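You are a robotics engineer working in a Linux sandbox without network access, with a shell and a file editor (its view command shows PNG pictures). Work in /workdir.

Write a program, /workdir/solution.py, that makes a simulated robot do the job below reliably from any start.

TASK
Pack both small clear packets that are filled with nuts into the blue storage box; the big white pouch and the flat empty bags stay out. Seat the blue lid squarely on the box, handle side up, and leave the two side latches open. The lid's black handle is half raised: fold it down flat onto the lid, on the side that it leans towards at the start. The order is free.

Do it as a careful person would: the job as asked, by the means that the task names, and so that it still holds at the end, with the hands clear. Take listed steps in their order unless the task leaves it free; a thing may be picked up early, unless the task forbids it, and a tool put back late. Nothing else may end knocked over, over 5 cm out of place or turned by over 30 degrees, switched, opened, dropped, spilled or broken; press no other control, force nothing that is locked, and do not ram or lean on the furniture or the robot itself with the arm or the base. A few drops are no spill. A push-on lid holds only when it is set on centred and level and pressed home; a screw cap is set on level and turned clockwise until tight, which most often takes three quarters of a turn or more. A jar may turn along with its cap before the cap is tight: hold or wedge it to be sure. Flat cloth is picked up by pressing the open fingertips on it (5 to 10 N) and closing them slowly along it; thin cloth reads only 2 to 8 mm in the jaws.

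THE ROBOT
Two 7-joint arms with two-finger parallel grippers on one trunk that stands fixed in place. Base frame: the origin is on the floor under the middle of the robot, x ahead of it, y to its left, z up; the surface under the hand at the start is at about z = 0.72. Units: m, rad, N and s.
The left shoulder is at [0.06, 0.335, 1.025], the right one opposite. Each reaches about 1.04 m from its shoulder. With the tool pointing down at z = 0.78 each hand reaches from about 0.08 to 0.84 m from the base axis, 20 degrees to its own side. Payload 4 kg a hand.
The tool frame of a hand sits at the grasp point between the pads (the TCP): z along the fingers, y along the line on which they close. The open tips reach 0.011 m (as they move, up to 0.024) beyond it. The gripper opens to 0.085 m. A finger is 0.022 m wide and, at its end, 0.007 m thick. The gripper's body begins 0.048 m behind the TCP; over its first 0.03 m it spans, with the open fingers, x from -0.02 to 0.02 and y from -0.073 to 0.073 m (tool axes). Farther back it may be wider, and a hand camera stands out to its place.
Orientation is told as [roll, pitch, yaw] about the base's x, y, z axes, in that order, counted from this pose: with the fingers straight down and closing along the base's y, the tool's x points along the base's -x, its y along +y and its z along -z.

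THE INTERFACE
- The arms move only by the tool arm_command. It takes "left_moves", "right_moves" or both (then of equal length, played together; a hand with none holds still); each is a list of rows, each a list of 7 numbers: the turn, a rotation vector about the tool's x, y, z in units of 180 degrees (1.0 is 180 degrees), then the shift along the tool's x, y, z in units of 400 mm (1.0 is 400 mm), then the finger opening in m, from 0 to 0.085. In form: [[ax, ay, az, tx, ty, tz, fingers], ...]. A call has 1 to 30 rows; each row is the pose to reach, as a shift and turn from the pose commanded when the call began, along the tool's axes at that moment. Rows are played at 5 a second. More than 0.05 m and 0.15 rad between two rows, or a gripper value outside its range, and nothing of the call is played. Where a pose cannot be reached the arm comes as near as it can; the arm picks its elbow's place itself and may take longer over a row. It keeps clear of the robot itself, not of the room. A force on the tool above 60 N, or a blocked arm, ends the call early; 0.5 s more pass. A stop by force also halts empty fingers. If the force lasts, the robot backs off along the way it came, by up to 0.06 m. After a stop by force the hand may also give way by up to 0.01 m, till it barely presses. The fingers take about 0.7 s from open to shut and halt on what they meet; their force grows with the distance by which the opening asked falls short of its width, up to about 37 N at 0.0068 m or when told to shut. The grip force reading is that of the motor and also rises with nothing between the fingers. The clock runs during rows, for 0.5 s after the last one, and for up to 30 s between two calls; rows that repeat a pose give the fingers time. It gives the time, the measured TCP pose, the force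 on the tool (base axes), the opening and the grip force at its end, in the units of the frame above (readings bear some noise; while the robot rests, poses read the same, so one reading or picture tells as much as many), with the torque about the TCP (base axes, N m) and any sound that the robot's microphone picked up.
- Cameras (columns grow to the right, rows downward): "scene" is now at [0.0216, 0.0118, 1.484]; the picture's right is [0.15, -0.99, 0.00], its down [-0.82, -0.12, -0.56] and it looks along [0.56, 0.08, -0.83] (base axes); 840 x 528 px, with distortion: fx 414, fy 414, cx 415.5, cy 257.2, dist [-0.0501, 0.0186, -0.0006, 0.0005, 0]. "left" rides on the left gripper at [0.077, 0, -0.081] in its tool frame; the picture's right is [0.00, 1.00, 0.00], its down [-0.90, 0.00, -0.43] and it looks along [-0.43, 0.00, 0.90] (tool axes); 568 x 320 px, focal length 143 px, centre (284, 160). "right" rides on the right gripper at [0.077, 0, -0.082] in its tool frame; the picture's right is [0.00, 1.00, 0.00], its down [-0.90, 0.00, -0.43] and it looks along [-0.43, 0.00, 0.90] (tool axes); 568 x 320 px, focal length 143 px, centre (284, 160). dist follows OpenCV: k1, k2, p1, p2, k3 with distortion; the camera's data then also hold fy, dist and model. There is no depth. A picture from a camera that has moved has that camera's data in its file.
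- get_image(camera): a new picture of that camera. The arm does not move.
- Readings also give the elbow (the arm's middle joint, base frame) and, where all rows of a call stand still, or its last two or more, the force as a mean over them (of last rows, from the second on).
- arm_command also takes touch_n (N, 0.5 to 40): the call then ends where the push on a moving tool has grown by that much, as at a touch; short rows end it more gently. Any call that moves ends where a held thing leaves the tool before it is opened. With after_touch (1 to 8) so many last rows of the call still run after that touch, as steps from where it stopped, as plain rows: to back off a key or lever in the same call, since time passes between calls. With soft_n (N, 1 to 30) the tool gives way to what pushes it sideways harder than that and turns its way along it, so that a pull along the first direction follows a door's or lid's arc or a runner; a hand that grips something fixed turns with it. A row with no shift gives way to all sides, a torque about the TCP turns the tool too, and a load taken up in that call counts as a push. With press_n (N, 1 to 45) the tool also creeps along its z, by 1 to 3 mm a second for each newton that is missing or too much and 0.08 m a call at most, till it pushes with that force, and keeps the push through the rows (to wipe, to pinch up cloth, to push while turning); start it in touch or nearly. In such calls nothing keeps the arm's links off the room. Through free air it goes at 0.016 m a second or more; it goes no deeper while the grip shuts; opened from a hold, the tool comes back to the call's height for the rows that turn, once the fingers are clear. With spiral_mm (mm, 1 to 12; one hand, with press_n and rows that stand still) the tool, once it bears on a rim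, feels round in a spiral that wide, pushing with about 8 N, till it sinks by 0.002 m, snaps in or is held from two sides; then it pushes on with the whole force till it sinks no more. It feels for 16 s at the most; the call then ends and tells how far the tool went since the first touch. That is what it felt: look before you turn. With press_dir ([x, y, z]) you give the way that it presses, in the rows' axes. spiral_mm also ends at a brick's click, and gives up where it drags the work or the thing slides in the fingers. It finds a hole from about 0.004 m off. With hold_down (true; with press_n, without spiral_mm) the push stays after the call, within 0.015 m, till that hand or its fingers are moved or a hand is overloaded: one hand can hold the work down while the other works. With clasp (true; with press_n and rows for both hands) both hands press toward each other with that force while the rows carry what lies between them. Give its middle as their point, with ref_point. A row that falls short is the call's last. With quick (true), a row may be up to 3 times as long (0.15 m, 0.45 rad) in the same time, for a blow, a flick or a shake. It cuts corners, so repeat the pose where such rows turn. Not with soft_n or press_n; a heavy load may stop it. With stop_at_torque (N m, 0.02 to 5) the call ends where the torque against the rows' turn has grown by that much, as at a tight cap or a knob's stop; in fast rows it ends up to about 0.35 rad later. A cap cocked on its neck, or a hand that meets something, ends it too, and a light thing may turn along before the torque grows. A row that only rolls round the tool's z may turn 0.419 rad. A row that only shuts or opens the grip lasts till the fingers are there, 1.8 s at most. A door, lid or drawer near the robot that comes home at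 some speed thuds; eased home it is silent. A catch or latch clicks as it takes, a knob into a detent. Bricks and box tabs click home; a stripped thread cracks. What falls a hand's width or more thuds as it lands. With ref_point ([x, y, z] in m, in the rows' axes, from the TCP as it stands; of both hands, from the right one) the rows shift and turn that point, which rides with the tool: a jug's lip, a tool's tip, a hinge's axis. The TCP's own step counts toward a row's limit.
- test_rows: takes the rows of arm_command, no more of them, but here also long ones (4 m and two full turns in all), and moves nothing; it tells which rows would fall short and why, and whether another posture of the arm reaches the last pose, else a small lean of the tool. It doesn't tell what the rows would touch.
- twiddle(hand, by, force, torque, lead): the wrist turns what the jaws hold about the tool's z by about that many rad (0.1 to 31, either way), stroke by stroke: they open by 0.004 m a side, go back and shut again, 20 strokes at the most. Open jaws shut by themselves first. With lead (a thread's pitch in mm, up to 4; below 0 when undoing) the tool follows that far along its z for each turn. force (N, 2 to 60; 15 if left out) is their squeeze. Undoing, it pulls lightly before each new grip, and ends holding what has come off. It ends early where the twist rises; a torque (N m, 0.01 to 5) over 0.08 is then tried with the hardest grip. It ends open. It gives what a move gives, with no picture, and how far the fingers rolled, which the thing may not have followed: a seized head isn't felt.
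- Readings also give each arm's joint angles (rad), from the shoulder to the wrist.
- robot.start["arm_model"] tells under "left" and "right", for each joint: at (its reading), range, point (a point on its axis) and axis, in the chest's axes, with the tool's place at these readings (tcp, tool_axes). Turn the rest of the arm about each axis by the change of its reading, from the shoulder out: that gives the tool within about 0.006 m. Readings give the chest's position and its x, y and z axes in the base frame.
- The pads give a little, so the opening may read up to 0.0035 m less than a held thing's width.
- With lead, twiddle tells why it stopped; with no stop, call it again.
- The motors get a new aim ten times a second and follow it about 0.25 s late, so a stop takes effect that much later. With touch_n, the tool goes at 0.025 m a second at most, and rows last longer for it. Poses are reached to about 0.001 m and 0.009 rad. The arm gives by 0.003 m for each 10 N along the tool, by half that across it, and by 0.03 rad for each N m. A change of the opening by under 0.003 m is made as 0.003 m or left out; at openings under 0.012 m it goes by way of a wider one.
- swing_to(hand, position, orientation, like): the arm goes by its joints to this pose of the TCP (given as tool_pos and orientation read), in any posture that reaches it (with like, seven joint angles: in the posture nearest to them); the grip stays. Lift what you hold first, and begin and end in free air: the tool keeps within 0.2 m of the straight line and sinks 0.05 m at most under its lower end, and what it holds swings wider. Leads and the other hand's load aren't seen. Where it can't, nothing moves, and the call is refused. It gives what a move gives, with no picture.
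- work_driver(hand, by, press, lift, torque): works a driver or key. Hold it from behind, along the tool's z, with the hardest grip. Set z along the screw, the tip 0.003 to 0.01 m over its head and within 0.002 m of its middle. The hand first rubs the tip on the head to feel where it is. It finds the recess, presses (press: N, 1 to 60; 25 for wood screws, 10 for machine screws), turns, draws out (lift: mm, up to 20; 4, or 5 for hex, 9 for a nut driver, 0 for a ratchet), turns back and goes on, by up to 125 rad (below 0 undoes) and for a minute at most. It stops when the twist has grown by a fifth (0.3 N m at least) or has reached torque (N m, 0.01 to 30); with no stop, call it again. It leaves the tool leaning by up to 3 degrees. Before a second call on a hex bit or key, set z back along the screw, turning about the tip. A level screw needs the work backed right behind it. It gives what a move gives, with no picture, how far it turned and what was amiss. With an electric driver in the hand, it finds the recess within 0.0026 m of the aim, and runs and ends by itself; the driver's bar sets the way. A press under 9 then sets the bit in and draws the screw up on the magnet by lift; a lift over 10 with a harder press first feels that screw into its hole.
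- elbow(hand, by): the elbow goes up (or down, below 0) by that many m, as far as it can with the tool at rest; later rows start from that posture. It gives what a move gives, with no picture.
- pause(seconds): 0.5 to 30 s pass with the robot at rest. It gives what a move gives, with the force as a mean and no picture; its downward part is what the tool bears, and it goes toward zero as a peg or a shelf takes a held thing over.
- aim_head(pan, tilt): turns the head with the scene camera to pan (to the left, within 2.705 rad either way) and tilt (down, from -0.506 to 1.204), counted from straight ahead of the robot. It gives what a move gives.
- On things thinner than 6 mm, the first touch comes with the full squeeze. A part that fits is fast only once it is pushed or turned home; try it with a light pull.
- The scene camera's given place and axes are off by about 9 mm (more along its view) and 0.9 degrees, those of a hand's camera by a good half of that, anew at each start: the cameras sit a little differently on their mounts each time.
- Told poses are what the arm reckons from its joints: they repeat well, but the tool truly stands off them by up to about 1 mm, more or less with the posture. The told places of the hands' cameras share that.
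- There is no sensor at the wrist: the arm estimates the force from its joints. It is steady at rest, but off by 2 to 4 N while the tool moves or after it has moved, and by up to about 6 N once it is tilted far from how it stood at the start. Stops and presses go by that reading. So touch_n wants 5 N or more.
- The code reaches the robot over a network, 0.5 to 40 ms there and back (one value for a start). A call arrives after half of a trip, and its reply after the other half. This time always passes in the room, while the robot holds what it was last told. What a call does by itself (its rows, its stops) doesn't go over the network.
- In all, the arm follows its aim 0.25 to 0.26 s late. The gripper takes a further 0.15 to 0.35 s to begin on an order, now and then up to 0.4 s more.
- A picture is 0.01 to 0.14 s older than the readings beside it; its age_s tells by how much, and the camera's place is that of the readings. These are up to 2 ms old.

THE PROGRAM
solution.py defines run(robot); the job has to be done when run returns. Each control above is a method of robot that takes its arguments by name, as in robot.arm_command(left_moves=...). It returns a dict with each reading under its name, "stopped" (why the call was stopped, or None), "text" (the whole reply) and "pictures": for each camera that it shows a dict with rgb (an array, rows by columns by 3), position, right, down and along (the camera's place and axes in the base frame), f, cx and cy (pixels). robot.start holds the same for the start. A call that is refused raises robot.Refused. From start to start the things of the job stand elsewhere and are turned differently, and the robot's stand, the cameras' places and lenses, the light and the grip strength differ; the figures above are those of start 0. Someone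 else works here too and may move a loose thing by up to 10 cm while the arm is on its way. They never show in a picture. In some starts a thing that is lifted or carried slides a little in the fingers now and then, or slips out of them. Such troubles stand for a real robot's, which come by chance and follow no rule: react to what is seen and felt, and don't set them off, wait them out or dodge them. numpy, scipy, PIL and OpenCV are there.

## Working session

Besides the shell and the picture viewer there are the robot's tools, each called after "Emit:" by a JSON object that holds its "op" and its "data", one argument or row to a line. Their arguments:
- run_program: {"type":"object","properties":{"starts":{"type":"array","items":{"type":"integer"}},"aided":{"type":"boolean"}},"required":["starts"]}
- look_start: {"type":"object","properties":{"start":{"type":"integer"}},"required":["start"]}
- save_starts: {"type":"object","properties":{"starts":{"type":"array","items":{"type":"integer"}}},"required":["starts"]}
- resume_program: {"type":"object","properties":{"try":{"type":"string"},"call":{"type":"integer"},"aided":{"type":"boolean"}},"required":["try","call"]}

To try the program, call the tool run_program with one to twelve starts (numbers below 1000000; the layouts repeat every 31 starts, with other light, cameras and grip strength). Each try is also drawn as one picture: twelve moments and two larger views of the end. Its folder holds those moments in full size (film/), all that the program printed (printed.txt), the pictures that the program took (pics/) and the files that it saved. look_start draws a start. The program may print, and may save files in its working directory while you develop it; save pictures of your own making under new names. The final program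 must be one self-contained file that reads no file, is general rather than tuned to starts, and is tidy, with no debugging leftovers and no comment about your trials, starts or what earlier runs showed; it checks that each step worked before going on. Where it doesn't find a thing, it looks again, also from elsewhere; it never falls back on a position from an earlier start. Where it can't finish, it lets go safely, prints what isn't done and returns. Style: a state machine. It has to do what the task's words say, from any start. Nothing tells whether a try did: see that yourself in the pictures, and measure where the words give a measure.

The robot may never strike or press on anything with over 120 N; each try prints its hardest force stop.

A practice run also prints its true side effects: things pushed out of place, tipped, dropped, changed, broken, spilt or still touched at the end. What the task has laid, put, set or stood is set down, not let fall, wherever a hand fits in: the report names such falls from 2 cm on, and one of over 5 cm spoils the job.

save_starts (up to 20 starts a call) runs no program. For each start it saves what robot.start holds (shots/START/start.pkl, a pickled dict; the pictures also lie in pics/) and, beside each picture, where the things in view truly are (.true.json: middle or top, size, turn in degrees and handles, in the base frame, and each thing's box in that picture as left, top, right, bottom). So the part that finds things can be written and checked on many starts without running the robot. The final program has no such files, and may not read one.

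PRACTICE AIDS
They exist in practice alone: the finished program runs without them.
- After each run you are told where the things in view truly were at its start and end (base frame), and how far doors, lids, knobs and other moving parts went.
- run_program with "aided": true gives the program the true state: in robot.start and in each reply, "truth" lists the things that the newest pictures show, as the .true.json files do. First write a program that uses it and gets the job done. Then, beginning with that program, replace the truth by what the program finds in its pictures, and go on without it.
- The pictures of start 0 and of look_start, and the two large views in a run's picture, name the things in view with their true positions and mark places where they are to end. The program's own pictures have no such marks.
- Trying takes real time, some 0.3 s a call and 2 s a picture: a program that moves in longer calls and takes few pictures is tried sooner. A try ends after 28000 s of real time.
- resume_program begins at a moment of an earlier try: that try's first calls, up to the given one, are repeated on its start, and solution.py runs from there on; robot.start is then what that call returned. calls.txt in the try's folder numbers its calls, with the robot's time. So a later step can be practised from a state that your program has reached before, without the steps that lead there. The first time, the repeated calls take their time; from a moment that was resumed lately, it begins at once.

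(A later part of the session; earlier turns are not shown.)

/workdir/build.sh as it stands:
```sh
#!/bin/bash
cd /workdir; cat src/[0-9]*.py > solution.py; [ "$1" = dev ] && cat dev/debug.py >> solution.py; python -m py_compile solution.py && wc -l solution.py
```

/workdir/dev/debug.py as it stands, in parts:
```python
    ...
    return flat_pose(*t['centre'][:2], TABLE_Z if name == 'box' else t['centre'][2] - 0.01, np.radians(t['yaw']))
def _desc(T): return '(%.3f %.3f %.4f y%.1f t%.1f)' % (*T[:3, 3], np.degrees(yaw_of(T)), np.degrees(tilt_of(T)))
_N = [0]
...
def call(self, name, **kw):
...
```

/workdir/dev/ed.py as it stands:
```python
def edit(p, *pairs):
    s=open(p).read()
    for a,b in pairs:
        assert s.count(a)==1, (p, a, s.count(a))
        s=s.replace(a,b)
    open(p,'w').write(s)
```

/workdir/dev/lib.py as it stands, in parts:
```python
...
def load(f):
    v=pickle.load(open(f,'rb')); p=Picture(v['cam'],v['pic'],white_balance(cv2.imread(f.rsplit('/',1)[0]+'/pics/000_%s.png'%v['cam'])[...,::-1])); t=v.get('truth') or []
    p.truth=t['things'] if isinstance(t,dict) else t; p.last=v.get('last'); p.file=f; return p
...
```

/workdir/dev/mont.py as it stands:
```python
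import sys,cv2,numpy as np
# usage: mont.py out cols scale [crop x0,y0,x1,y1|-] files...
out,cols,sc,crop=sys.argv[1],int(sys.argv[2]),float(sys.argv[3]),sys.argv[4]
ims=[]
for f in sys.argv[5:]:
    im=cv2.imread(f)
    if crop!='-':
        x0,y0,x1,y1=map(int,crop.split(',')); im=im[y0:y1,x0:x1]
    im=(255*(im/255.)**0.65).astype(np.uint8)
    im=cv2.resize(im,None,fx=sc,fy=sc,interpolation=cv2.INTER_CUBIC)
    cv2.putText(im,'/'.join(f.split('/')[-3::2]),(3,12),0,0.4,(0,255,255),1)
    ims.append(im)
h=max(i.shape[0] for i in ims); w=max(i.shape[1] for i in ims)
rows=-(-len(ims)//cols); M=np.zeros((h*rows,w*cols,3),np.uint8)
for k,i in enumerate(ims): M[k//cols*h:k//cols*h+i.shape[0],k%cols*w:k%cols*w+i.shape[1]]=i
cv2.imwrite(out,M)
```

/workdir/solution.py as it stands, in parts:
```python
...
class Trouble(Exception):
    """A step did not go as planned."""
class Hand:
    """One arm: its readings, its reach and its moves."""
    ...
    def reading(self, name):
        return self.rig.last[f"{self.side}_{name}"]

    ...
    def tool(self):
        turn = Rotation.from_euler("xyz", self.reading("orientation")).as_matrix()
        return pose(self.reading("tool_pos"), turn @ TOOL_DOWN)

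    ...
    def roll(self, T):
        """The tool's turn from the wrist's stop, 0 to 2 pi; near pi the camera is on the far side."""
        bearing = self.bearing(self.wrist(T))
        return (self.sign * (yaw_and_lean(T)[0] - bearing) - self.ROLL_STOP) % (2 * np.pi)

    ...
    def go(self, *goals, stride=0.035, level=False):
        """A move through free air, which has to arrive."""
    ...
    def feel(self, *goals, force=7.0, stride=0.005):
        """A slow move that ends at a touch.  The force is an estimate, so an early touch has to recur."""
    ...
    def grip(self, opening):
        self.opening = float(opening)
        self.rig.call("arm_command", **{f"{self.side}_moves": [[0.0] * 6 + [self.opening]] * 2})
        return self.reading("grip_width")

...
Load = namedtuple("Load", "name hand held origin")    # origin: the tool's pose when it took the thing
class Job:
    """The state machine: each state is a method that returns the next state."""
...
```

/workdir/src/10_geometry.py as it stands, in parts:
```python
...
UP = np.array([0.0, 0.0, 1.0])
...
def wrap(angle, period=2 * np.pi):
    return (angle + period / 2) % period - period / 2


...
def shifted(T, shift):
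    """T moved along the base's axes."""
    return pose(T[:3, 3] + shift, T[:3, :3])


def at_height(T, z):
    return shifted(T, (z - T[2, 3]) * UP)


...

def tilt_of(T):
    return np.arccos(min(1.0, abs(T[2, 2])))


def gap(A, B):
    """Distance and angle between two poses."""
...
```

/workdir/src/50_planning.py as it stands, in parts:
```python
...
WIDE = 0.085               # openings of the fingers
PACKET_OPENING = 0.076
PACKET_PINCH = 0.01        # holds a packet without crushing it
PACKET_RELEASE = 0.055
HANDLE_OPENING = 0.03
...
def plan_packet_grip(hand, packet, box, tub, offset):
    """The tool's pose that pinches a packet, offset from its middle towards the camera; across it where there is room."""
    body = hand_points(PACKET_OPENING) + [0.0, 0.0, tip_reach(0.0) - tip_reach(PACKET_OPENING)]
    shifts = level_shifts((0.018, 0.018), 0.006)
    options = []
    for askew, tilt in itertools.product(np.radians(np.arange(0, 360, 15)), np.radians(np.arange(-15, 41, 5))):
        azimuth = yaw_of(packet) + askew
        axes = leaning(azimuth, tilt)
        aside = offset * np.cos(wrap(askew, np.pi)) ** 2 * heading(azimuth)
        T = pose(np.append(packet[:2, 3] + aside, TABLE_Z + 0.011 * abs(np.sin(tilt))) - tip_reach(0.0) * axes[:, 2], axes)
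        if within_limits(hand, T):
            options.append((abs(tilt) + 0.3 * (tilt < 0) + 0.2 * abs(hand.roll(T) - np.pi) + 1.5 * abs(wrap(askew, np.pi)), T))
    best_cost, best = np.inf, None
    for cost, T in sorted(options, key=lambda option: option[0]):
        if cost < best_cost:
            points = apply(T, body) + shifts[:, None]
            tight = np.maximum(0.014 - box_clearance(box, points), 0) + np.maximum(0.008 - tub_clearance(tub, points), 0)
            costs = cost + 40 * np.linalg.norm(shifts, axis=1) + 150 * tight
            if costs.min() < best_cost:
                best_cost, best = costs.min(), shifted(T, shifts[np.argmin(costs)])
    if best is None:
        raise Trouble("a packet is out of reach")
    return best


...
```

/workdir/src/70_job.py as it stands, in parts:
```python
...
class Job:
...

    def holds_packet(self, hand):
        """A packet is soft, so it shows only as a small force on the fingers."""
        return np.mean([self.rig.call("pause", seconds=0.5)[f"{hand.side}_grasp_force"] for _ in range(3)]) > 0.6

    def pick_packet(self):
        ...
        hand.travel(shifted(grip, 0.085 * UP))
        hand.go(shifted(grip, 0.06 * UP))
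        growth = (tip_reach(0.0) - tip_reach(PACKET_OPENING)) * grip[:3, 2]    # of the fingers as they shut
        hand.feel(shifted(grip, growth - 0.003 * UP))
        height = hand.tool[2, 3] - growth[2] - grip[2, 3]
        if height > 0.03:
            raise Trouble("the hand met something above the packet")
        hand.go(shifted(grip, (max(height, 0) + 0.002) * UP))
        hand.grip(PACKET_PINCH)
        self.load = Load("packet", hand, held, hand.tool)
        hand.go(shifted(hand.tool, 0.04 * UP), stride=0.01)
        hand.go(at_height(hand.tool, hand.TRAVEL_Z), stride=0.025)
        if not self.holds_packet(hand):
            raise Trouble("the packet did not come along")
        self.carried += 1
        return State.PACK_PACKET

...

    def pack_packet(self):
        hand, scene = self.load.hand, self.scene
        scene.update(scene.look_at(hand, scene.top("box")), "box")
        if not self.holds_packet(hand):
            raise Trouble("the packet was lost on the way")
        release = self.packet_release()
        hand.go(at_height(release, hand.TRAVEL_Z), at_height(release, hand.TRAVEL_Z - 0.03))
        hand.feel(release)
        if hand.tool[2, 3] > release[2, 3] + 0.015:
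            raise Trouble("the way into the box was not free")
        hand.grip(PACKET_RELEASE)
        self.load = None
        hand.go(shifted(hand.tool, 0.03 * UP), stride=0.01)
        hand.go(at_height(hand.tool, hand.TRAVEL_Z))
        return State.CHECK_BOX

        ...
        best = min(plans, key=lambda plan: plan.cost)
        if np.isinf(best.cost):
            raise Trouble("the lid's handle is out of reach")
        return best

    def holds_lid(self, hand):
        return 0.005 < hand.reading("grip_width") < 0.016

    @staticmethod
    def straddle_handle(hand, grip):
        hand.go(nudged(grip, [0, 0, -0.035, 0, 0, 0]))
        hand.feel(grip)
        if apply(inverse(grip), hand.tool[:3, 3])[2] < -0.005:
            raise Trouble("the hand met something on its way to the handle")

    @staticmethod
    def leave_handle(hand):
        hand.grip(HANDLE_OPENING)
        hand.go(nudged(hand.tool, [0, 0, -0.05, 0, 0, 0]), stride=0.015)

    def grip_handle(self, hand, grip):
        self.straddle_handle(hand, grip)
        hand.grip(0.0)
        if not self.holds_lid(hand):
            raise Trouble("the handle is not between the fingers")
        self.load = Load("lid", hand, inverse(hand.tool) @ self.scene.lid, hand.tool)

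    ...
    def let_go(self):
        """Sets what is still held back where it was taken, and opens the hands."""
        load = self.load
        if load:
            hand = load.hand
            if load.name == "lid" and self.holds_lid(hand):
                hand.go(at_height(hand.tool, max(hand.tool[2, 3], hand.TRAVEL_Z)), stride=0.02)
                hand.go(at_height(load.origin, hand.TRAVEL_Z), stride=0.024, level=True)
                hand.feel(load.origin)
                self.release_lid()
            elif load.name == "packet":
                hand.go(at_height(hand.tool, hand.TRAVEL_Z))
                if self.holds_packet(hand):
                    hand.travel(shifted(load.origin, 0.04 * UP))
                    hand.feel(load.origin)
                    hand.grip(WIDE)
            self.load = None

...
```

Emit:
{"op": "resume_program", "data": {
  "try": "028_start13",
  "call": 25,
  "aided": true
}}

```text
start 13: the program ran to its end; ended at 89 s after 18 calls; force stops 0; side effects: none; picture: runs/034_start13/film.png
truly, at the start (base frame, m): nut packet middle [0.601, 0.239, 0.75], turned -90.0 degrees; storage box middle [0.751, 0.239, 0.78], turned -90.0 degrees; nut packet middle [0.475, 0.142, 0.73], turned 6.0 degrees; storage box lid middle [0.929, -0.07, 0.73], turned 140.0 degrees; storage box handle middle [0.919, -0.082, 0.759], turned to 54.8 degrees (shut 0.0, open 180.0); small zip bag middle [0.53, -0.158, 0.722]; small zip bag middle [0.535, -0.048, 0.722]; small zip bag middle [0.532, -0.268, 0.722]; torn zip bag middle [0.625, -0.158, 0.722]; clear tub middle [0.601, 0.239, 0.747], turned -90.0 degrees; small zip bag middle [0.522, 0.434, 0.722]; left box latch middle [0.751, 0.372, 0.82], turned to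 80.0 degrees (shut 0.0, open 80.0); spoon middle [0.646, 0.42, 0.769], turned 94.0 degrees; bowl middle [0.644, 0.453, 0.756], turned -90.0 degrees; right box latch middle [0.751, 0.105, 0.82], turned to 80.0 degrees (shut 0.0, open 80.0)
truly, at the end (base frame, m): nut packet middle [0.744, 0.254, 0.739]; storage box middle [0.751, 0.239, 0.78], turned -90.0 degrees; nut packet middle [0.475, 0.142, 0.73], turned 6.0 degrees; storage box lid middle [0.929, -0.07, 0.73], turned 140.0 degrees; storage box handle middle [0.919, -0.082, 0.759], turned to 54.8 degrees (shut 0.0, open 180.0); left box latch middle [0.751, 0.372, 0.82], turned to 80.0 degrees (shut 0.0, open 80.0); right box latch middle [0.751, 0.105, 0.82], turned to 80.0 degrees (shut 0.0, open 80.0); clear tub middle [0.602, 0.24, 0.747], turned -90.0 degrees; small zip bag middle [0.774, 0.432, 0.722]; small zip bag middle [0.775, 0.442, 0.725]; spoon middle [0.646, 0.42, 0.769], turned 94.0 degrees; bowl middle [0.644, 0.453, 0.756], turned -90.0 degrees; small zip bag middle [0.522, 0.434, 0.722]; flour scoop middle [0.55, -0.53, 0.736], turned -86.0 degrees; small zip bag middle [0.535, -0.048, 0.722]; kitchen scale tare button middle [0.624, -0.415, 0.739], slid to -0.0 (shut 0.0, open 0.002)
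truly, parts that move: storage box handle turns from 0 (shut) to 180 (open) degrees: 54.8 at the start, 54.8 to 54.8 on the way, 54.8 at the end; left box latch turns from 0 (shut) to 80 (open) degrees: 80 at the start, 80 to 80 on the way, 80 at the end; right box latch turns from 0 (shut) to 80 (open) degrees: 80 at the start, 80 to 80 on the way, 80 at the end; kitchen scale tare button slides from 0 (shut) to 2 (open) mm: -0 at the start, -0 to -0 on the way, -0 at the end
lift z0.796 w0.0557 g0.1 [[0.722, 0.239, 0.781]]
pinch z0.796 w0.0038 g36.3 [[0.742, 0.252, 0.775]]
lift z0.796 w0.0550 g0.1 [[0.744, 0.254, 0.739]]
pinch z0.796 w0.0000 g31.6 [[0.744, 0.254, 0.739]]
lift z0.875 w0.0000 g31.8 [[0.744, 0.254, 0.739]]
```

Emit:
{"op": "resume_program", "data": {
  "try": "028_start5",
  "call": 44,
  "aided": true
}}

```text
start 5: the program ran to its end; ended at 138 s after 11 calls; force stops 0; side effects: nut packet is still touched; picture: runs/035_start5/film.png
truly, at the start (base frame, m): nut packet middle [0.651, 0.189, 0.75], turned -90.0 degrees; storage box middle [0.971, 0.128, 0.78], turned 177.0 degrees; nut packet middle [0.425, 0.001, 0.73], turned 106.0 degrees; storage box lid middle [0.98, -0.153, 0.73], turned -9.0 degrees; storage box handle middle [0.983, -0.138, 0.759], turned to 54.8 degrees (shut 0.0, open 180.0); small zip bag middle [0.58, -0.208, 0.722]
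truly, at the end (base frame, m): nut packet middle [1.031, 0.084, 0.738]; storage box middle [0.971, 0.128, 0.78], turned 177.0 degrees; nut packet middle [1.05, 0.108, 0.88]; storage box lid middle [0.98, -0.153, 0.73], turned -9.0 degrees; storage box handle middle [0.983, -0.138, 0.759], turned to 54.8 degrees (shut 0.0, open 180.0); left box latch middle [1.104, 0.121, 0.82], turned to 80.0 degrees (shut 0.0, open 80.0); right box latch middle [0.838, 0.135, 0.82], turned to 80.0 degrees (shut 0.0, open 80.0); flour scoop middle [0.6, -0.58, 0.736], turned -86.0 degrees; small zip bag middle [0.824, 0.382, 0.722]; kitchen scale tare button middle [0.674, -0.465, 0.739], slid to -0.0 (shut 0.0, open 0.002); clear tub middle [0.65, 0.189, 0.747], turned -90.0 degrees; small zip bag middle [0.582, -0.318, 0.722]
truly, parts that move: storage box handle turns from 0 (shut) to 180 (open) degrees: 54.8 at the start, 54.8 to 54.8 on the way, 54.8 at the end; left box latch turns from 0 (shut) to 80 (open) degrees: 80 at the start, 80 to 80 on the way, 80 at the end; right box latch turns from 0 (shut) to 80 (open) degrees: 80 at the start, 80 to 80 on the way, 80 at the end; kitchen scale tare button slides from 0 (shut) to 2 (open) mm: -0 at the start, -0 to -0 on the way, -0 at the end
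lift z0.852 w0.0547 g0.1 [[1.031, 0.084, 0.738], [1.049, 0.135, 0.8]]
pinch z0.852 w0.0008 g26.4 [[1.031, 0.084, 0.738], [1.05, 0.11, 0.799]]
lift z0.932 w0.0004 g26.0 [[1.031, 0.084, 0.738], [1.05, 0.108, 0.88]]
```

```bash
cd /workdir; ls runs/035_start5/pics runs/034_start13/pics | grep png | tr '\n' ' '; grep -h "w=0.00[01]" runs/021_*/log.txt | grep -o "w=0.00[01][0-9]" | sort | uniq -c; cat src/30_vision.py | sed -n 1,75p
```

```text
038_scene.png 039_left.png 040_right.png 044_left.png 047_left.png 053_left.png 055_left.png 058_left.png 063_scene.png 064_left.png 065_right.png 069_left.png 072_left.png 074_left.png      62 w=0.0000
# ---------------------------------------------------------------- seeing

def white_balance(rgb):
    """Gains that make the commonest light colour of a picture grey."""
    colours = rgb[::2, ::2].reshape(-1, 3).astype(float)
    light = colours.mean(1)
    cast = np.log(colours[(light > np.percentile(light, 60)) & (colours.max(1) < 240)] + 1)
    cast -= cast.mean(1, keepdims=True)
    middle = np.median(cast, axis=0)
    for radius in (0.15, 0.08, 0.05):
        near = np.linalg.norm(cast - middle, axis=1) < radius
        middle = np.median(cast[near], axis=0) if near.any() else middle
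    return np.exp(-np.clip(middle, -0.15, 0.15))


class Picture:
    """One camera picture; view is the camera's pose, as well as it is known."""

    def __init__(self, camera, data, balance):
        self.camera = camera
        self.rgb = (data["rgb"] * balance).astype(np.float32)
        axes = np.column_stack([data["right"], data["down"], data["along"]])
        self.told = self.view = pose(data["position"], Rotation.from_matrix(axes).as_matrix())
        self.focal = np.array([data["f"], data.get("fy", data["f"])], float)
        self.centre = np.array([data["cx"], data["cy"]], float) - 0.5
        self.distortion = data.get("dist", np.zeros(5))

    def pixels(self, points):
        """Pixels of points in the camera's frame; those out of view are marked far outside."""
        depth = np.maximum(points[..., 2], 1e-3)
        x, y = points[..., 0] / depth, points[..., 1] / depth
        k1, k2, p1, p2, k3 = self.distortion
        r2 = np.minimum(x * x + y * y, 9.0)
        gain = 1 + r2 * (k1 + r2 * (k2 + r2 * k3))
        uv = np.stack([x * gain + 2 * p1 * x * y + p2 * (r2 + 2 * x * x),
                       y * gain + 2 * p2 * x * y + p1 * (r2 + 2 * y * y)], -1) * self.focal + self.centre
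        return np.where(r2[..., None] < 9.0, uv, -1000.0)

    def project(self, points):
        return self.pixels(apply(inverse(self.view), points))

    def contains(self, uv, border=2):
        height, width = self.rgb.shape[:2]
        return np.all((uv >= border) & (uv <= np.array([width, height]) - 1 - border), axis=-1)

    def colours(self, uv):
        """Colours at a two-dimensional array of pixels; black outside the picture."""
        return cv2.remap(self.rgb, uv.astype(np.float32), None, cv2.INTER_LINEAR)

    def from_above(self, grid, z):
        """The picture laid on the level plane z at the grid's points, and where it covers that plane."""
        uv = self.project(np.dstack([grid, np.full(grid.shape[:2], z)]))
        return self.colours(uv), self.contains(uv)


def plane_grid(centre, half, cell):
    """Points (x, y) round centre; rows run along x and columns along y."""
    axes = [c + cell * np.arange(-round(h / cell), round(h / cell) + 1) for c, h in zip(centre, half)]
    return np.dstack(np.meshgrid(*axes, indexing="ij"))


def blueness(rgb):
    """0 for what is not the blue plastic, 1 for what is."""
    r, g, b = rgb[..., 0], rgb[..., 1], rgb[..., 2]
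    return np.clip(((2 * b - r - g) / (2 * b + r + g + 24) - 0.04) / 0.07, 0, 1)


def peaks(score, count, apart):
    """Indices of the highest separate peaks of an array."""
    tops = np.argwhere(score == ndimage.maximum_filter(score, apart))
    return [tuple(i) for i in tops[np.argsort(-score[tuple(tops.T)])[:count]]]


class Shape:
    """A blue thing as a stack of rounded rectangles (half x, half y, radius, z), the top one first."""
```

```bash
cd /workdir; ls runs/035_start5/pics runs/034_start13/pics | head -50 | tr '\n' ' '; echo; python dev/mont.py /tmp/m.png 2 1.5 - runs/034_start13/pics/{053,055,058}*left.png runs/035_start5/pics/{069,072,074}*left.png 2>&1 | tail -2
```

```text
runs/034_start13/pics: 038_scene.json 038_scene.png 039_left.json 039_left.png 040_right.json 040_right.png 044_left.json 044_left.png 047_left.json 047_left.png 053_left.json 053_left.png 055_left.json 055_left.png 058_left.json 058_left.png  runs/035_start5/pics: 063_scene.json 063_scene.png 064_left.json 064_left.png 065_right.json 065_right.png 069_left.json 069_left.png 072_left.json 072_left.png 074_left.json 074_left.png 
```

```bash
cd /workdir; python dev/mont.py /tmp/m.png 3 1.0 - runs/034_start13/pics/{044,047,053,055,058}_left.png runs/035_start5/pics/{064,069,072,074}_left.png 2>&1 | tail -2
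```

```text
(no output)
```

View /tmp/m.png

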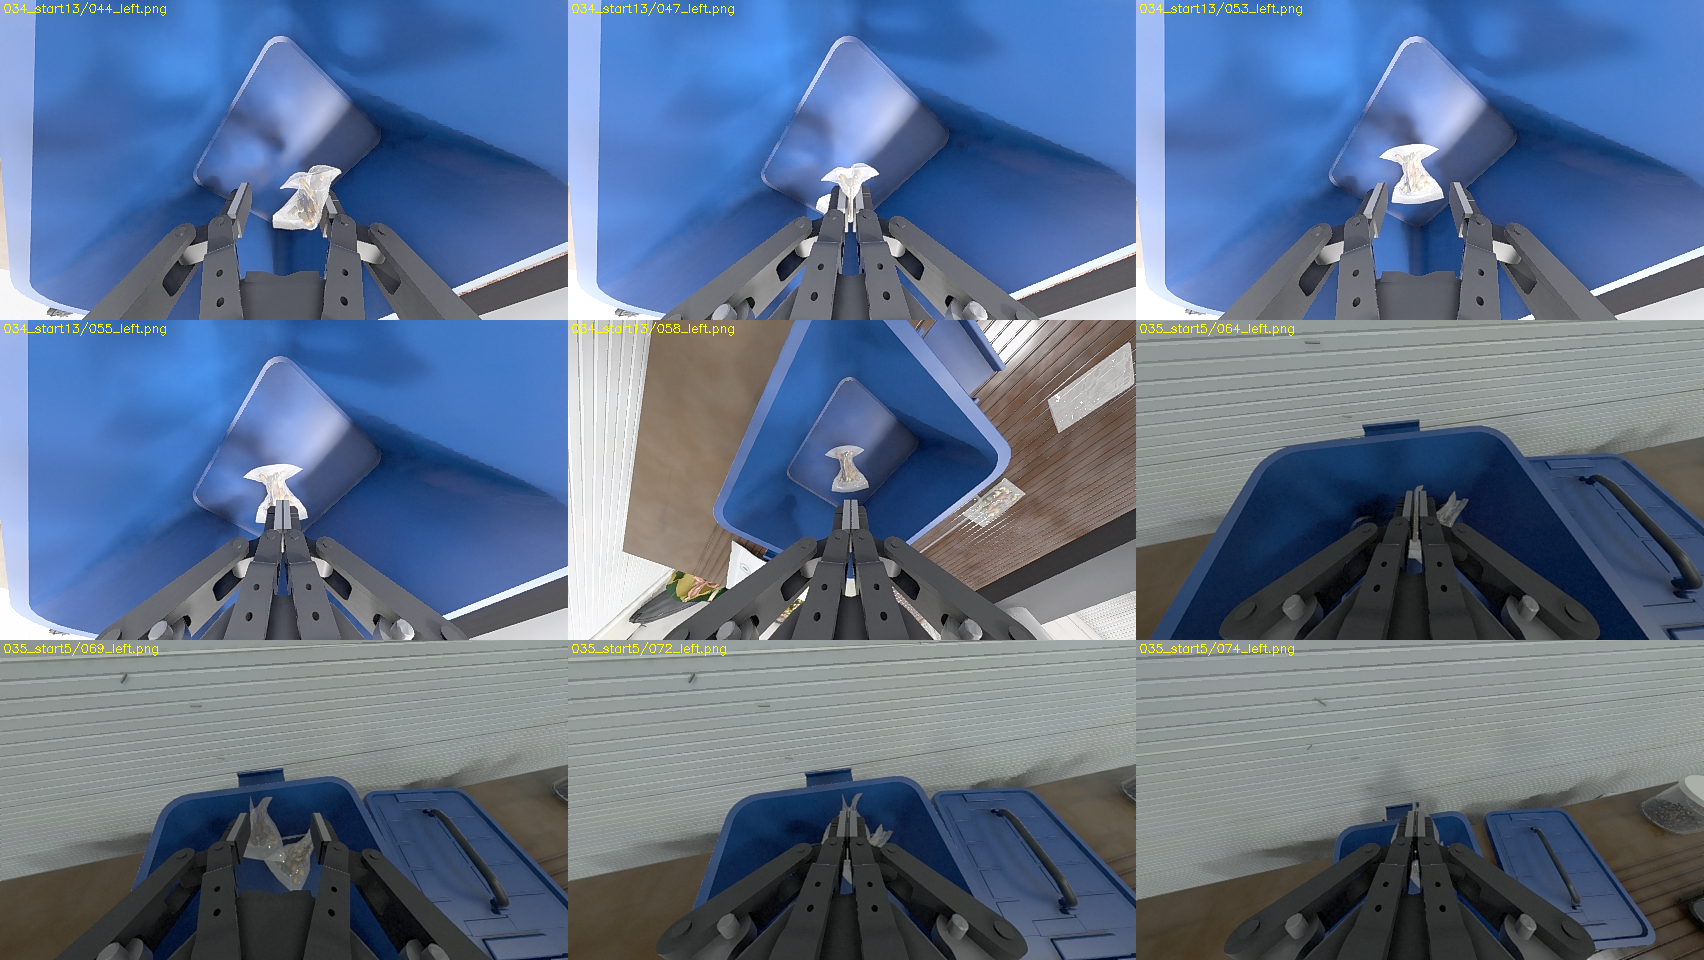

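```bash
cd /workdir; cp -r src /tmp/src_v20; cat > /tmp/e.py <<'EOF'
import sys; sys.path.insert(0, 'dev')
from ed import edit
edit('src/50_planning.py',
 ("PACKET_PINCH = 0.01        # holds a packet without crushing it\n", ""),
 ("""            options.append((abs(tilt) + 0.3 * (tilt < 0) + 0.2 * abs(hand.roll(T) - np.pi) + 1.5 * abs(wrap(askew, np.pi)), T))
""", """            awkward = abs(tilt) + 0.3 * (tilt < 0) + 0.2 * abs(hand.roll(T) - np.pi)
            options.append((awkward + 1.5 * abs(wrap(askew, np.pi)), T))
"""))
edit('src/10_geometry.py', ("""def tilt_of(T):
    return np.arccos(min(1.0, abs(T[2, 2])))


""", ""))
edit('src/70_job.py',
 ('''    def holds_packet(self, hand):
        """A packet is soft, so it shows only as a small force on the fingers."""
        return np.mean([self.rig.call("pause", seconds=0.5)[f"{hand.side}_grasp_force"] for _ in range(3)]) > 0.6
''', '''    @staticmethod
    def holds_packet(hand):
        """Even a packet's thin margin keeps shut fingers a little apart."""
        return hand.reading("grip_width") > 0.0002
'''),
 ("hand.grip(PACKET_PINCH)", "hand.grip(0.0)"),
 ('''    def pack_packet(self):
''', '''    def release_packet(self):
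        """Film may cling to a pad, so the fingers shut once more a little higher up to feel for it."""
        hand = self.load.hand
        low = hand.tool
        for rise in (0.04, 0.045, 0.05, 0.055):
            hand.grip(PACKET_RELEASE)
            hand.go(shifted(low, rise * UP), stride=0.01)
            hand.grip(0.0)
            if not self.holds_packet(hand):
                self.load = None
                hand.grip(PACKET_RELEASE)
                return
            hand.feel(low)
        raise Trouble("the packet clings to the fingers")

    def pack_packet(self):
'''),
 ('''        hand.grip(PACKET_RELEASE)
        self.load = None
        hand.go(shifted(hand.tool, 0.03 * UP), stride=0.01)
        hand.go(at_height(hand.tool, hand.TRAVEL_Z))
''', '''        self.release_packet()
        hand.go(at_height(hand.tool, hand.TRAVEL_Z))
'''),
 ('''                    hand.feel(load.origin)
                    hand.grip(WIDE)
''', '''                    hand.feel(load.origin)
                    self.release_packet()
'''),
 ("    def holds_lid(self, hand):\n", "    @staticmethod\n    def holds_lid(hand):\n"))
EOF
python /tmp/e.py; sed -i 's/^def _desc(T)/def tilt_of(T): return np.arccos(min(1.0, abs(T[2, 2])))\ndef _desc(T)/' dev/debug.py; cat dev/lib.py | head -20; ./build.sh dev; awk 'length>122' solution.py | head -3 | cut -c1-80; cat src/30_vision.py | sed -n 75,220p; cat src/35_handle.py
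```

```text
import glob,pickle,sys,time
_src=''.join(open(f).read() for f in sorted(glob.glob('/workdir/src/[0-9]*.py')))
exec(compile(_src,'sol','exec'))
np.set_printoptions(precision=4,suppress=True,linewidth=160)
def load(f):
    v=pickle.load(open(f,'rb')); p=Picture(v['cam'],v['pic'],white_balance(cv2.imread(f.rsplit('/',1)[0]+'/pics/000_%s.png'%v['cam'])[...,::-1])); t=v.get('truth') or []
    p.truth=t['things'] if isinstance(t,dict) else t; p.last=v.get('last'); p.file=f; return p
def true_pose(truth,name):
    T={t['name']:t for t in truth}
    if name=='box':
        t=T['storage box']; return flat_pose(*t['centre'][:2],TABLE_Z,np.radians(t['yaw']))
    t=T['storage box lid']; return flat_pose(*t['centre'][:2],t['centre'][2]-0.01,np.radians(t['yaw']))
def bgr(p,scale=1):
    im=(255*(np.clip(p.rgb if hasattr(p,'rgb') else p,0,255)/255.)**0.65).astype(np.uint8)[...,::-1]
    return cv2.resize(im,None,fx=scale,fy=scale,interpolation=cv2.INTER_CUBIC)
def dots(im,uv,scale,col=(0,255,255),r=1):
    for u,v in uv:
        if abs(u)<5000 and abs(v)<5000: cv2.circle(im,(int((u+.5)*scale),int((v+.5)*scale)),r,col,-1)
def overlay(im,p,shape,T,scale,col=(0,255,255)):
    own,_=shape.silhouette((inverse(T)@p.view)[:3,3]); dots(im,p.project(apply(T,own)),scale,col)
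1483 solution.py
        if np.abs(np.subtract(self.reading("joint angles"), self.POSTURE)).max()
        yield np.where(np.abs(local[..., 1 - axis]) < half[1 - axis] - corner, s
    line = ramp(cv2.morphologyEx(pale, cv2.MORPH_TOPHAT, cv2.getStructuringEleme
    """A blue thing as a stack of rounded rectangles (half x, half y, radius, z), the top one first."""

    def __init__(self, *sizes, skip=0.0):
        """The outline is not used within skip of the middle of the short sides."""
        self.sizes = sizes
        top, normals = outline(*sizes[0])
        plain = np.abs(top[:, 1]) >= skip
        self.rings, self.normals = np.array([outline(*size)[0][plain] for size in sizes]), normals[plain]

    def silhouette(self, eye):
        """Points on the outline as seen from eye (own frame), with their outward normals."""
        rays = self.rings - eye
        outermost = np.argmax(np.arctan2(np.sum(rays * self.normals, -1), -rays[..., 2]), axis=0)
        return self.rings[outermost, np.arange(len(outermost))], self.normals


# Box and lid have their origin in the middle of their foot, and x along their long sides.
BOX_HEIGHT = 0.12
BOX_RIM = (0.1185, 0.0995, 0.0256)
BOX_FOOT = (0.0952, 0.0762, 0.016)
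LID_HEIGHT = 0.016
LID_RIM = (0.124, 0.105, 0.0263)
LID_TOP = (0.1228, 0.1041, 0.026)
BOX = Shape((*BOX_RIM, BOX_HEIGHT), (*BOX_RIM, BOX_HEIGHT - 0.0065), (*BOX_FOOT, 0.0), skip=0.04)
LID = Shape((*LID_TOP, LID_HEIGHT), (*LID_RIM, 0.0))


def blue_edges(picture, uv, outward, reach):
    """How far along outward (pixels) the blue ends near each point; NaN where no such edge is."""
    along = outward[:, None, ::-1] * [-1, 1]

    def profile(steps):
        lines = uv[:, None] + steps[..., None] * outward[:, None]
        return np.mean([picture.colours(lines + k * along) for k in (-1, 0, 1)], axis=0)

    steps = np.arange(-reach - 3, reach + 4.51, 0.5)
    blue = blueness(profile(steps[None]))
    drop = np.minimum(blue[:, :-15], blue[:, 3:-12]) - np.maximum(blue[:, 15:], blue[:, 12:-3])
    best = np.argmax(drop - 0.3 * np.abs(blue[:, 7:-8] - 0.5) - 0.1 * np.abs(steps[6:-9]) / reach, axis=1)
    offset = steps[best + 6]
    for _ in range(2):
        window = profile(offset[:, None] + np.arange(-2, 2.01, 0.5))
        chroma = 2 * window[..., 2] - window[..., 0] - window[..., 1]
        share = (chroma - chroma[:, -1:]) / np.maximum(chroma[:, :1] - chroma[:, -1:], 1)
        offset = offset + 0.5 * (np.clip(share, 0, 1).sum(1) - 4.5)
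    found = (drop[np.arange(len(uv)), best] > 0.55) & picture.contains(uv + offset[:, None] * outward, 5)
    return np.where(found, offset, np.nan)


Fit = namedtuple("Fit", "picture name place mount covariance support")


class Tracker:
    """Kalman filter over the cameras' mounting errors and the poses of box and lid."""

    SLOTS = {name: slice(6 * i, 6 * i + 6) for i, name in enumerate(("left", "right", "scene", "box", "lid"))}

    def __init__(self):
        hand, head = [0.0035, 0.0035, 0.005] + [0.005] * 3, [0.005, 0.005, 0.009] + [0.01] * 3
        self.poses = {name: np.eye(4) for name in self.SLOTS}
        self.covariance = np.diag(np.square(hand + hand + head + [1.0] * 12))

    def aim(self, picture):
        picture.view = picture.told @ self.poses[picture.camera]
        return picture

    def fit(self, picture, name, shape, guess=None, spread=None, reach=0.012):
        """Fits a shape's outline.  With guess and spread, what was known of its pose is dropped."""
        thing, camera = self.SLOTS[name], self.SLOTS[picture.camera]
        prior = np.zeros((37, 37))
        prior[:30, :30] = self.covariance
        prior[30:, 30:] = np.diag(np.square([0.0005] * 3 + [0.001] * 3 + [0.3]))    # this picture's own errors
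        if guess is None:
            guess = self.poses[name]
        else:
            prior[thing, :] = prior[:, thing] = 0
            prior[thing, thing] = np.diag(np.square(spread))
        information, state = np.linalg.inv(prior), np.zeros(37)
        pixel = np.linalg.norm(guess[:3, 3] - picture.told[:3, 3]) / picture.focal[0]
        widest = int(np.clip(reach / pixel, 3, 24))
        for window in [widest] * 2 + [max(3, widest // 2)] * 2 + [max(3, widest // 4), 3, 2, 2]:
            view = nudged(nudged(picture.told @ self.poses[picture.camera], state[camera]), state[30:36])
            seen = inverse(view) @ nudged(guess, state[thing])
            own, normals = shape.silhouette(inverse(seen)[:3, 3])
            points = apply(seen, own)
            uv = picture.pixels(points)
            along = picture.pixels(apply(seen, own + 0.001 * np.cross(UP, normals))) - uv
            outward = unit(along[:, ::-1] * [-1, 1] + 1e-9)
            offset = blue_edges(picture, uv, outward, window) - state[36]
            used = np.isfinite(offset)
            by_point = np.stack([np.sum((picture.pixels(points + 1e-4 * axis) - uv) * outward, -1) / 1e-4
                                 for axis in np.eye(3)], -1)[used]
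            by_own = by_point @ seen[:3, :3]
            J = np.zeros((used.sum(), 37))
            J[:, thing] = np.hstack([by_own, np.cross(own[used], by_own)])
            J[:, camera] = J[:, 30:36] = -np.hstack([by_point, np.cross(points[used], by_point)])
            J[:, 36] = 1
            miss, step = offset[used], np.zeros(37)
            for _ in range(3):
                weight = 1 / (1 + ((miss - J @ step) / (0.3 * window)) ** 2) ** 2
                normal = information + (J.T * weight) @ J
                step = np.linalg.solve(normal, (J.T * weight) @ miss - information @ state)
            state += step
        support = np.sum(np.abs(miss - J @ step) < 0.8) / len(shape.normals)
        return Fit(picture, name, nudged(guess, state[thing]), state[:30], np.linalg.inv(normal)[:30, :30], support)

    def expect(self, name, place, spread):
        """Sets what is known of a thing's pose."""
        thing = self.SLOTS[name]
        self.poses[name] = place
        self.covariance[thing, :] = self.covariance[:, thing] = 0
        self.covariance[thing, thing] = np.diag(np.square(spread))

    def accept(self, fit):
        for name, slot in self.SLOTS.items():
            self.poses[name] = nudged(self.poses[name], fit.mount[slot])
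        self.poses[fit.name], self.covariance = fit.place, fit.covariance
        self.aim(fit.picture)


def search_blue(picture, shape, base_z, centre, half, count=4):
    """Likely poses of a level shape whose foot is at base_z, from how its rings lie on the blue."""
    cell = 0.005
    grid = plane_grid(centre, np.add(half, 0.17), cell)
    patch = plane_grid((0, 0), (0.17, 0.17), cell)
    yaws = np.arange(0, np.pi, np.pi / 30)
    score = np.zeros((len(yaws), *grid.shape[:2]), np.float32)
    for *size, z in (shape.sizes[0], shape.sizes[-1]):
        colours, covered = picture.from_above(grid, base_z + z)
        other = ((1 - blueness(colours)) * covered).astype(np.float32)
        blue = covered.astype(np.float32) - other
        for k, yaw in enumerate(yaws):
            local = patch @ rot(yaw * UP)[:2, :2]
            distance = outline_distance(local[..., 0], local[..., 1], *size)
            inner, outer = (distance > -0.025) & (distance < 0), (distance > 0) & (distance < 0.015)
            score[k] += cv2.filter2D(blue - other, -1, (inner / inner.sum()).astype(np.float32))
            score[k] -= cv2.filter2D(blue, -1, (outer / outer.sum()).astype(np.float32))
    score[:, np.any(np.abs(grid - centre) > half, axis=-1)] = -9
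    return [flat_pose(*grid[i, j], base_z, yaws[k]) for k, i, j in peaks(score, count, 7)]


HANDLE_RADIUS = 0.037      # from the hinge, which runs along the lid's x, to the bar
BAR_RADIUS = 0.0055


def handle_point(angle, x=0.0, radius=HANDLE_RADIUS):
    """A point of the handle in the lid's frame; at angle 0 the handle lies flat towards +y."""
    return np.stack(np.broadcast_arrays(x, radius * np.cos(angle), LID_HEIGHT + radius * np.sin(angle)), -1)


def handle_angle(pictures, lid):
    """The angle at which the handle best covers a grey line on the blue lid, and how clear that line is."""
    x = np.linspace(-0.062, 0.062, 41)
    angles = np.radians(np.arange(-8.0, 189.0))
    line = apply(lid, handle_point(angles[:, None], x, np.interp(np.abs(x), [0.047, 0.066], [HANDLE_RADIUS, 0.014])))
    score = np.zeros(len(angles))
    for picture in pictures:
        across = unit(np.cross(np.gradient(line, axis=1), line - picture.view[:3, 3]))

        def tint(*offsets):
            rgb = np.mean([picture.colours(picture.project(line + offset * across)) for offset in offsets], axis=0)
            return np.maximum(rgb[..., 2] - rgb[..., 0], 0) / (rgb[..., 2] + rgb[..., 0] + 24)

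        flanks = np.minimum(tint(-0.011, -0.008), tint(0.008, 0.011))
        ridge = np.maximum(flanks - tint(-0.004, -0.002, 0.0, 0.002, 0.004), 0)
        score += ridge.mean(1) / (np.median(flanks) + 0.05) / len(pictures)
    best = np.argmax(ndimage.gaussian_filter1d(score, 2.0))
    return angles[best], score[best]
```

```bash
cd /workdir; cat > dev/x_pinch.py <<'EOF'


def run(robot):
    robot.start.setdefault('pictures', {})
    for c in ('scene', 'left', 'right'):
        if c not in robot.start['pictures']: robot.start['pictures'][c] = robot.get_image(camera=c)['pictures'][c]
    job = Job(robot); hand = job.rig.hands[0]; hand.opening = 0.0
    job.load = Load('packet', hand, None, None)
    g = Hand.grip
    def grip(self, o):
        w = g(self, o); print('grip', o, w, 'z%.3f' % self.tool[2, 3]); return w
    Hand.grip = grip
    job.release_packet()
    hand.go(at_height(hand.tool, hand.TRAVEL_Z))
EOF
cat src/[0-9]*.py dev/x_pinch.py > solution.py
```

```text
(no output)
```

Emit:
{"op": "resume_program", "data": {
  "try": "028_start5",
  "call": 44
}}

```text
start 5: the program ran to its end; ended at 153 s after 16 calls; force stops 0; side effects: none; picture: runs/036_start5/film.png
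truly, at the start (base frame, m): nut packet middle [0.651, 0.189, 0.75], turned -90.0 degrees; storage box middle [0.971, 0.128, 0.78], turned 177.0 degrees; nut packet middle [0.425, 0.001, 0.73], turned 106.0 degrees; storage box lid middle [0.98, -0.153, 0.73], turned -9.0 degrees; storage box handle middle [0.983, -0.138, 0.759], turned to 54.8 degrees (shut 0.0, open 180.0); small zip bag middle [0.58, -0.208, 0.722]
truly, at the end (base frame, m): nut packet middle [1.032, 0.085, 0.737]; storage box middle [0.971, 0.128, 0.78], turned 177.0 degrees; nut packet middle [1.049, 0.115, 0.771]; storage box lid middle [0.98, -0.153, 0.73], turned -9.0 degrees; storage box handle middle [0.983, -0.138, 0.759], turned to 54.8 degrees (shut 0.0, open 180.0); left box latch middle [1.104, 0.121, 0.82], turned to 80.0 degrees (shut 0.0, open 80.0); right box latch middle [0.838, 0.135, 0.82], turned to 80.0 degrees (shut 0.0, open 80.0); flour scoop middle [0.6, -0.58, 0.736], turned -86.0 degrees; small zip bag middle [0.824, 0.382, 0.722]; small zip bag middle [0.825, 0.392, 0.725]; kitchen scale tare button middle [0.674, -0.465, 0.739], slid to -0.0 (shut 0.0, open 0.002); clear tub middle [0.65, 0.189, 0.747], turned -90.0 degrees; small zip bag middle [0.582, -0.318, 0.722]
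truly, parts that move: storage box handle turns from 0 (shut) to 180 (open) degrees: 54.8 at the start, 54.8 to 54.8 on the way, 54.8 at the end; left box latch turns from 0 (shut) to 80 (open) degrees: 80 at the start, 80 to 80 on the way, 80 at the end; right box latch turns from 0 (shut) to 80 (open) degrees: 80 at the start, 80 to 80 on the way, 80 at the end; kitchen scale tare button slides from 0 (shut) to 2 (open) mm: -0 at the start, -0 to -0 on the way, -0 at the end
grip 0.055 0.0547 z0.811
grip 0.0 0.0004 z0.852
grip 0.055 0.0555 z0.811
grip 0.0 0.0011 z0.857
grip 0.055 0.0555 z0.812
grip 0.0 0.0 z0.861
grip 0.055 0.0547 z0.861
```

```bash
cd /workdir; ./build.sh dev
```

```text
1483 solution.py
```

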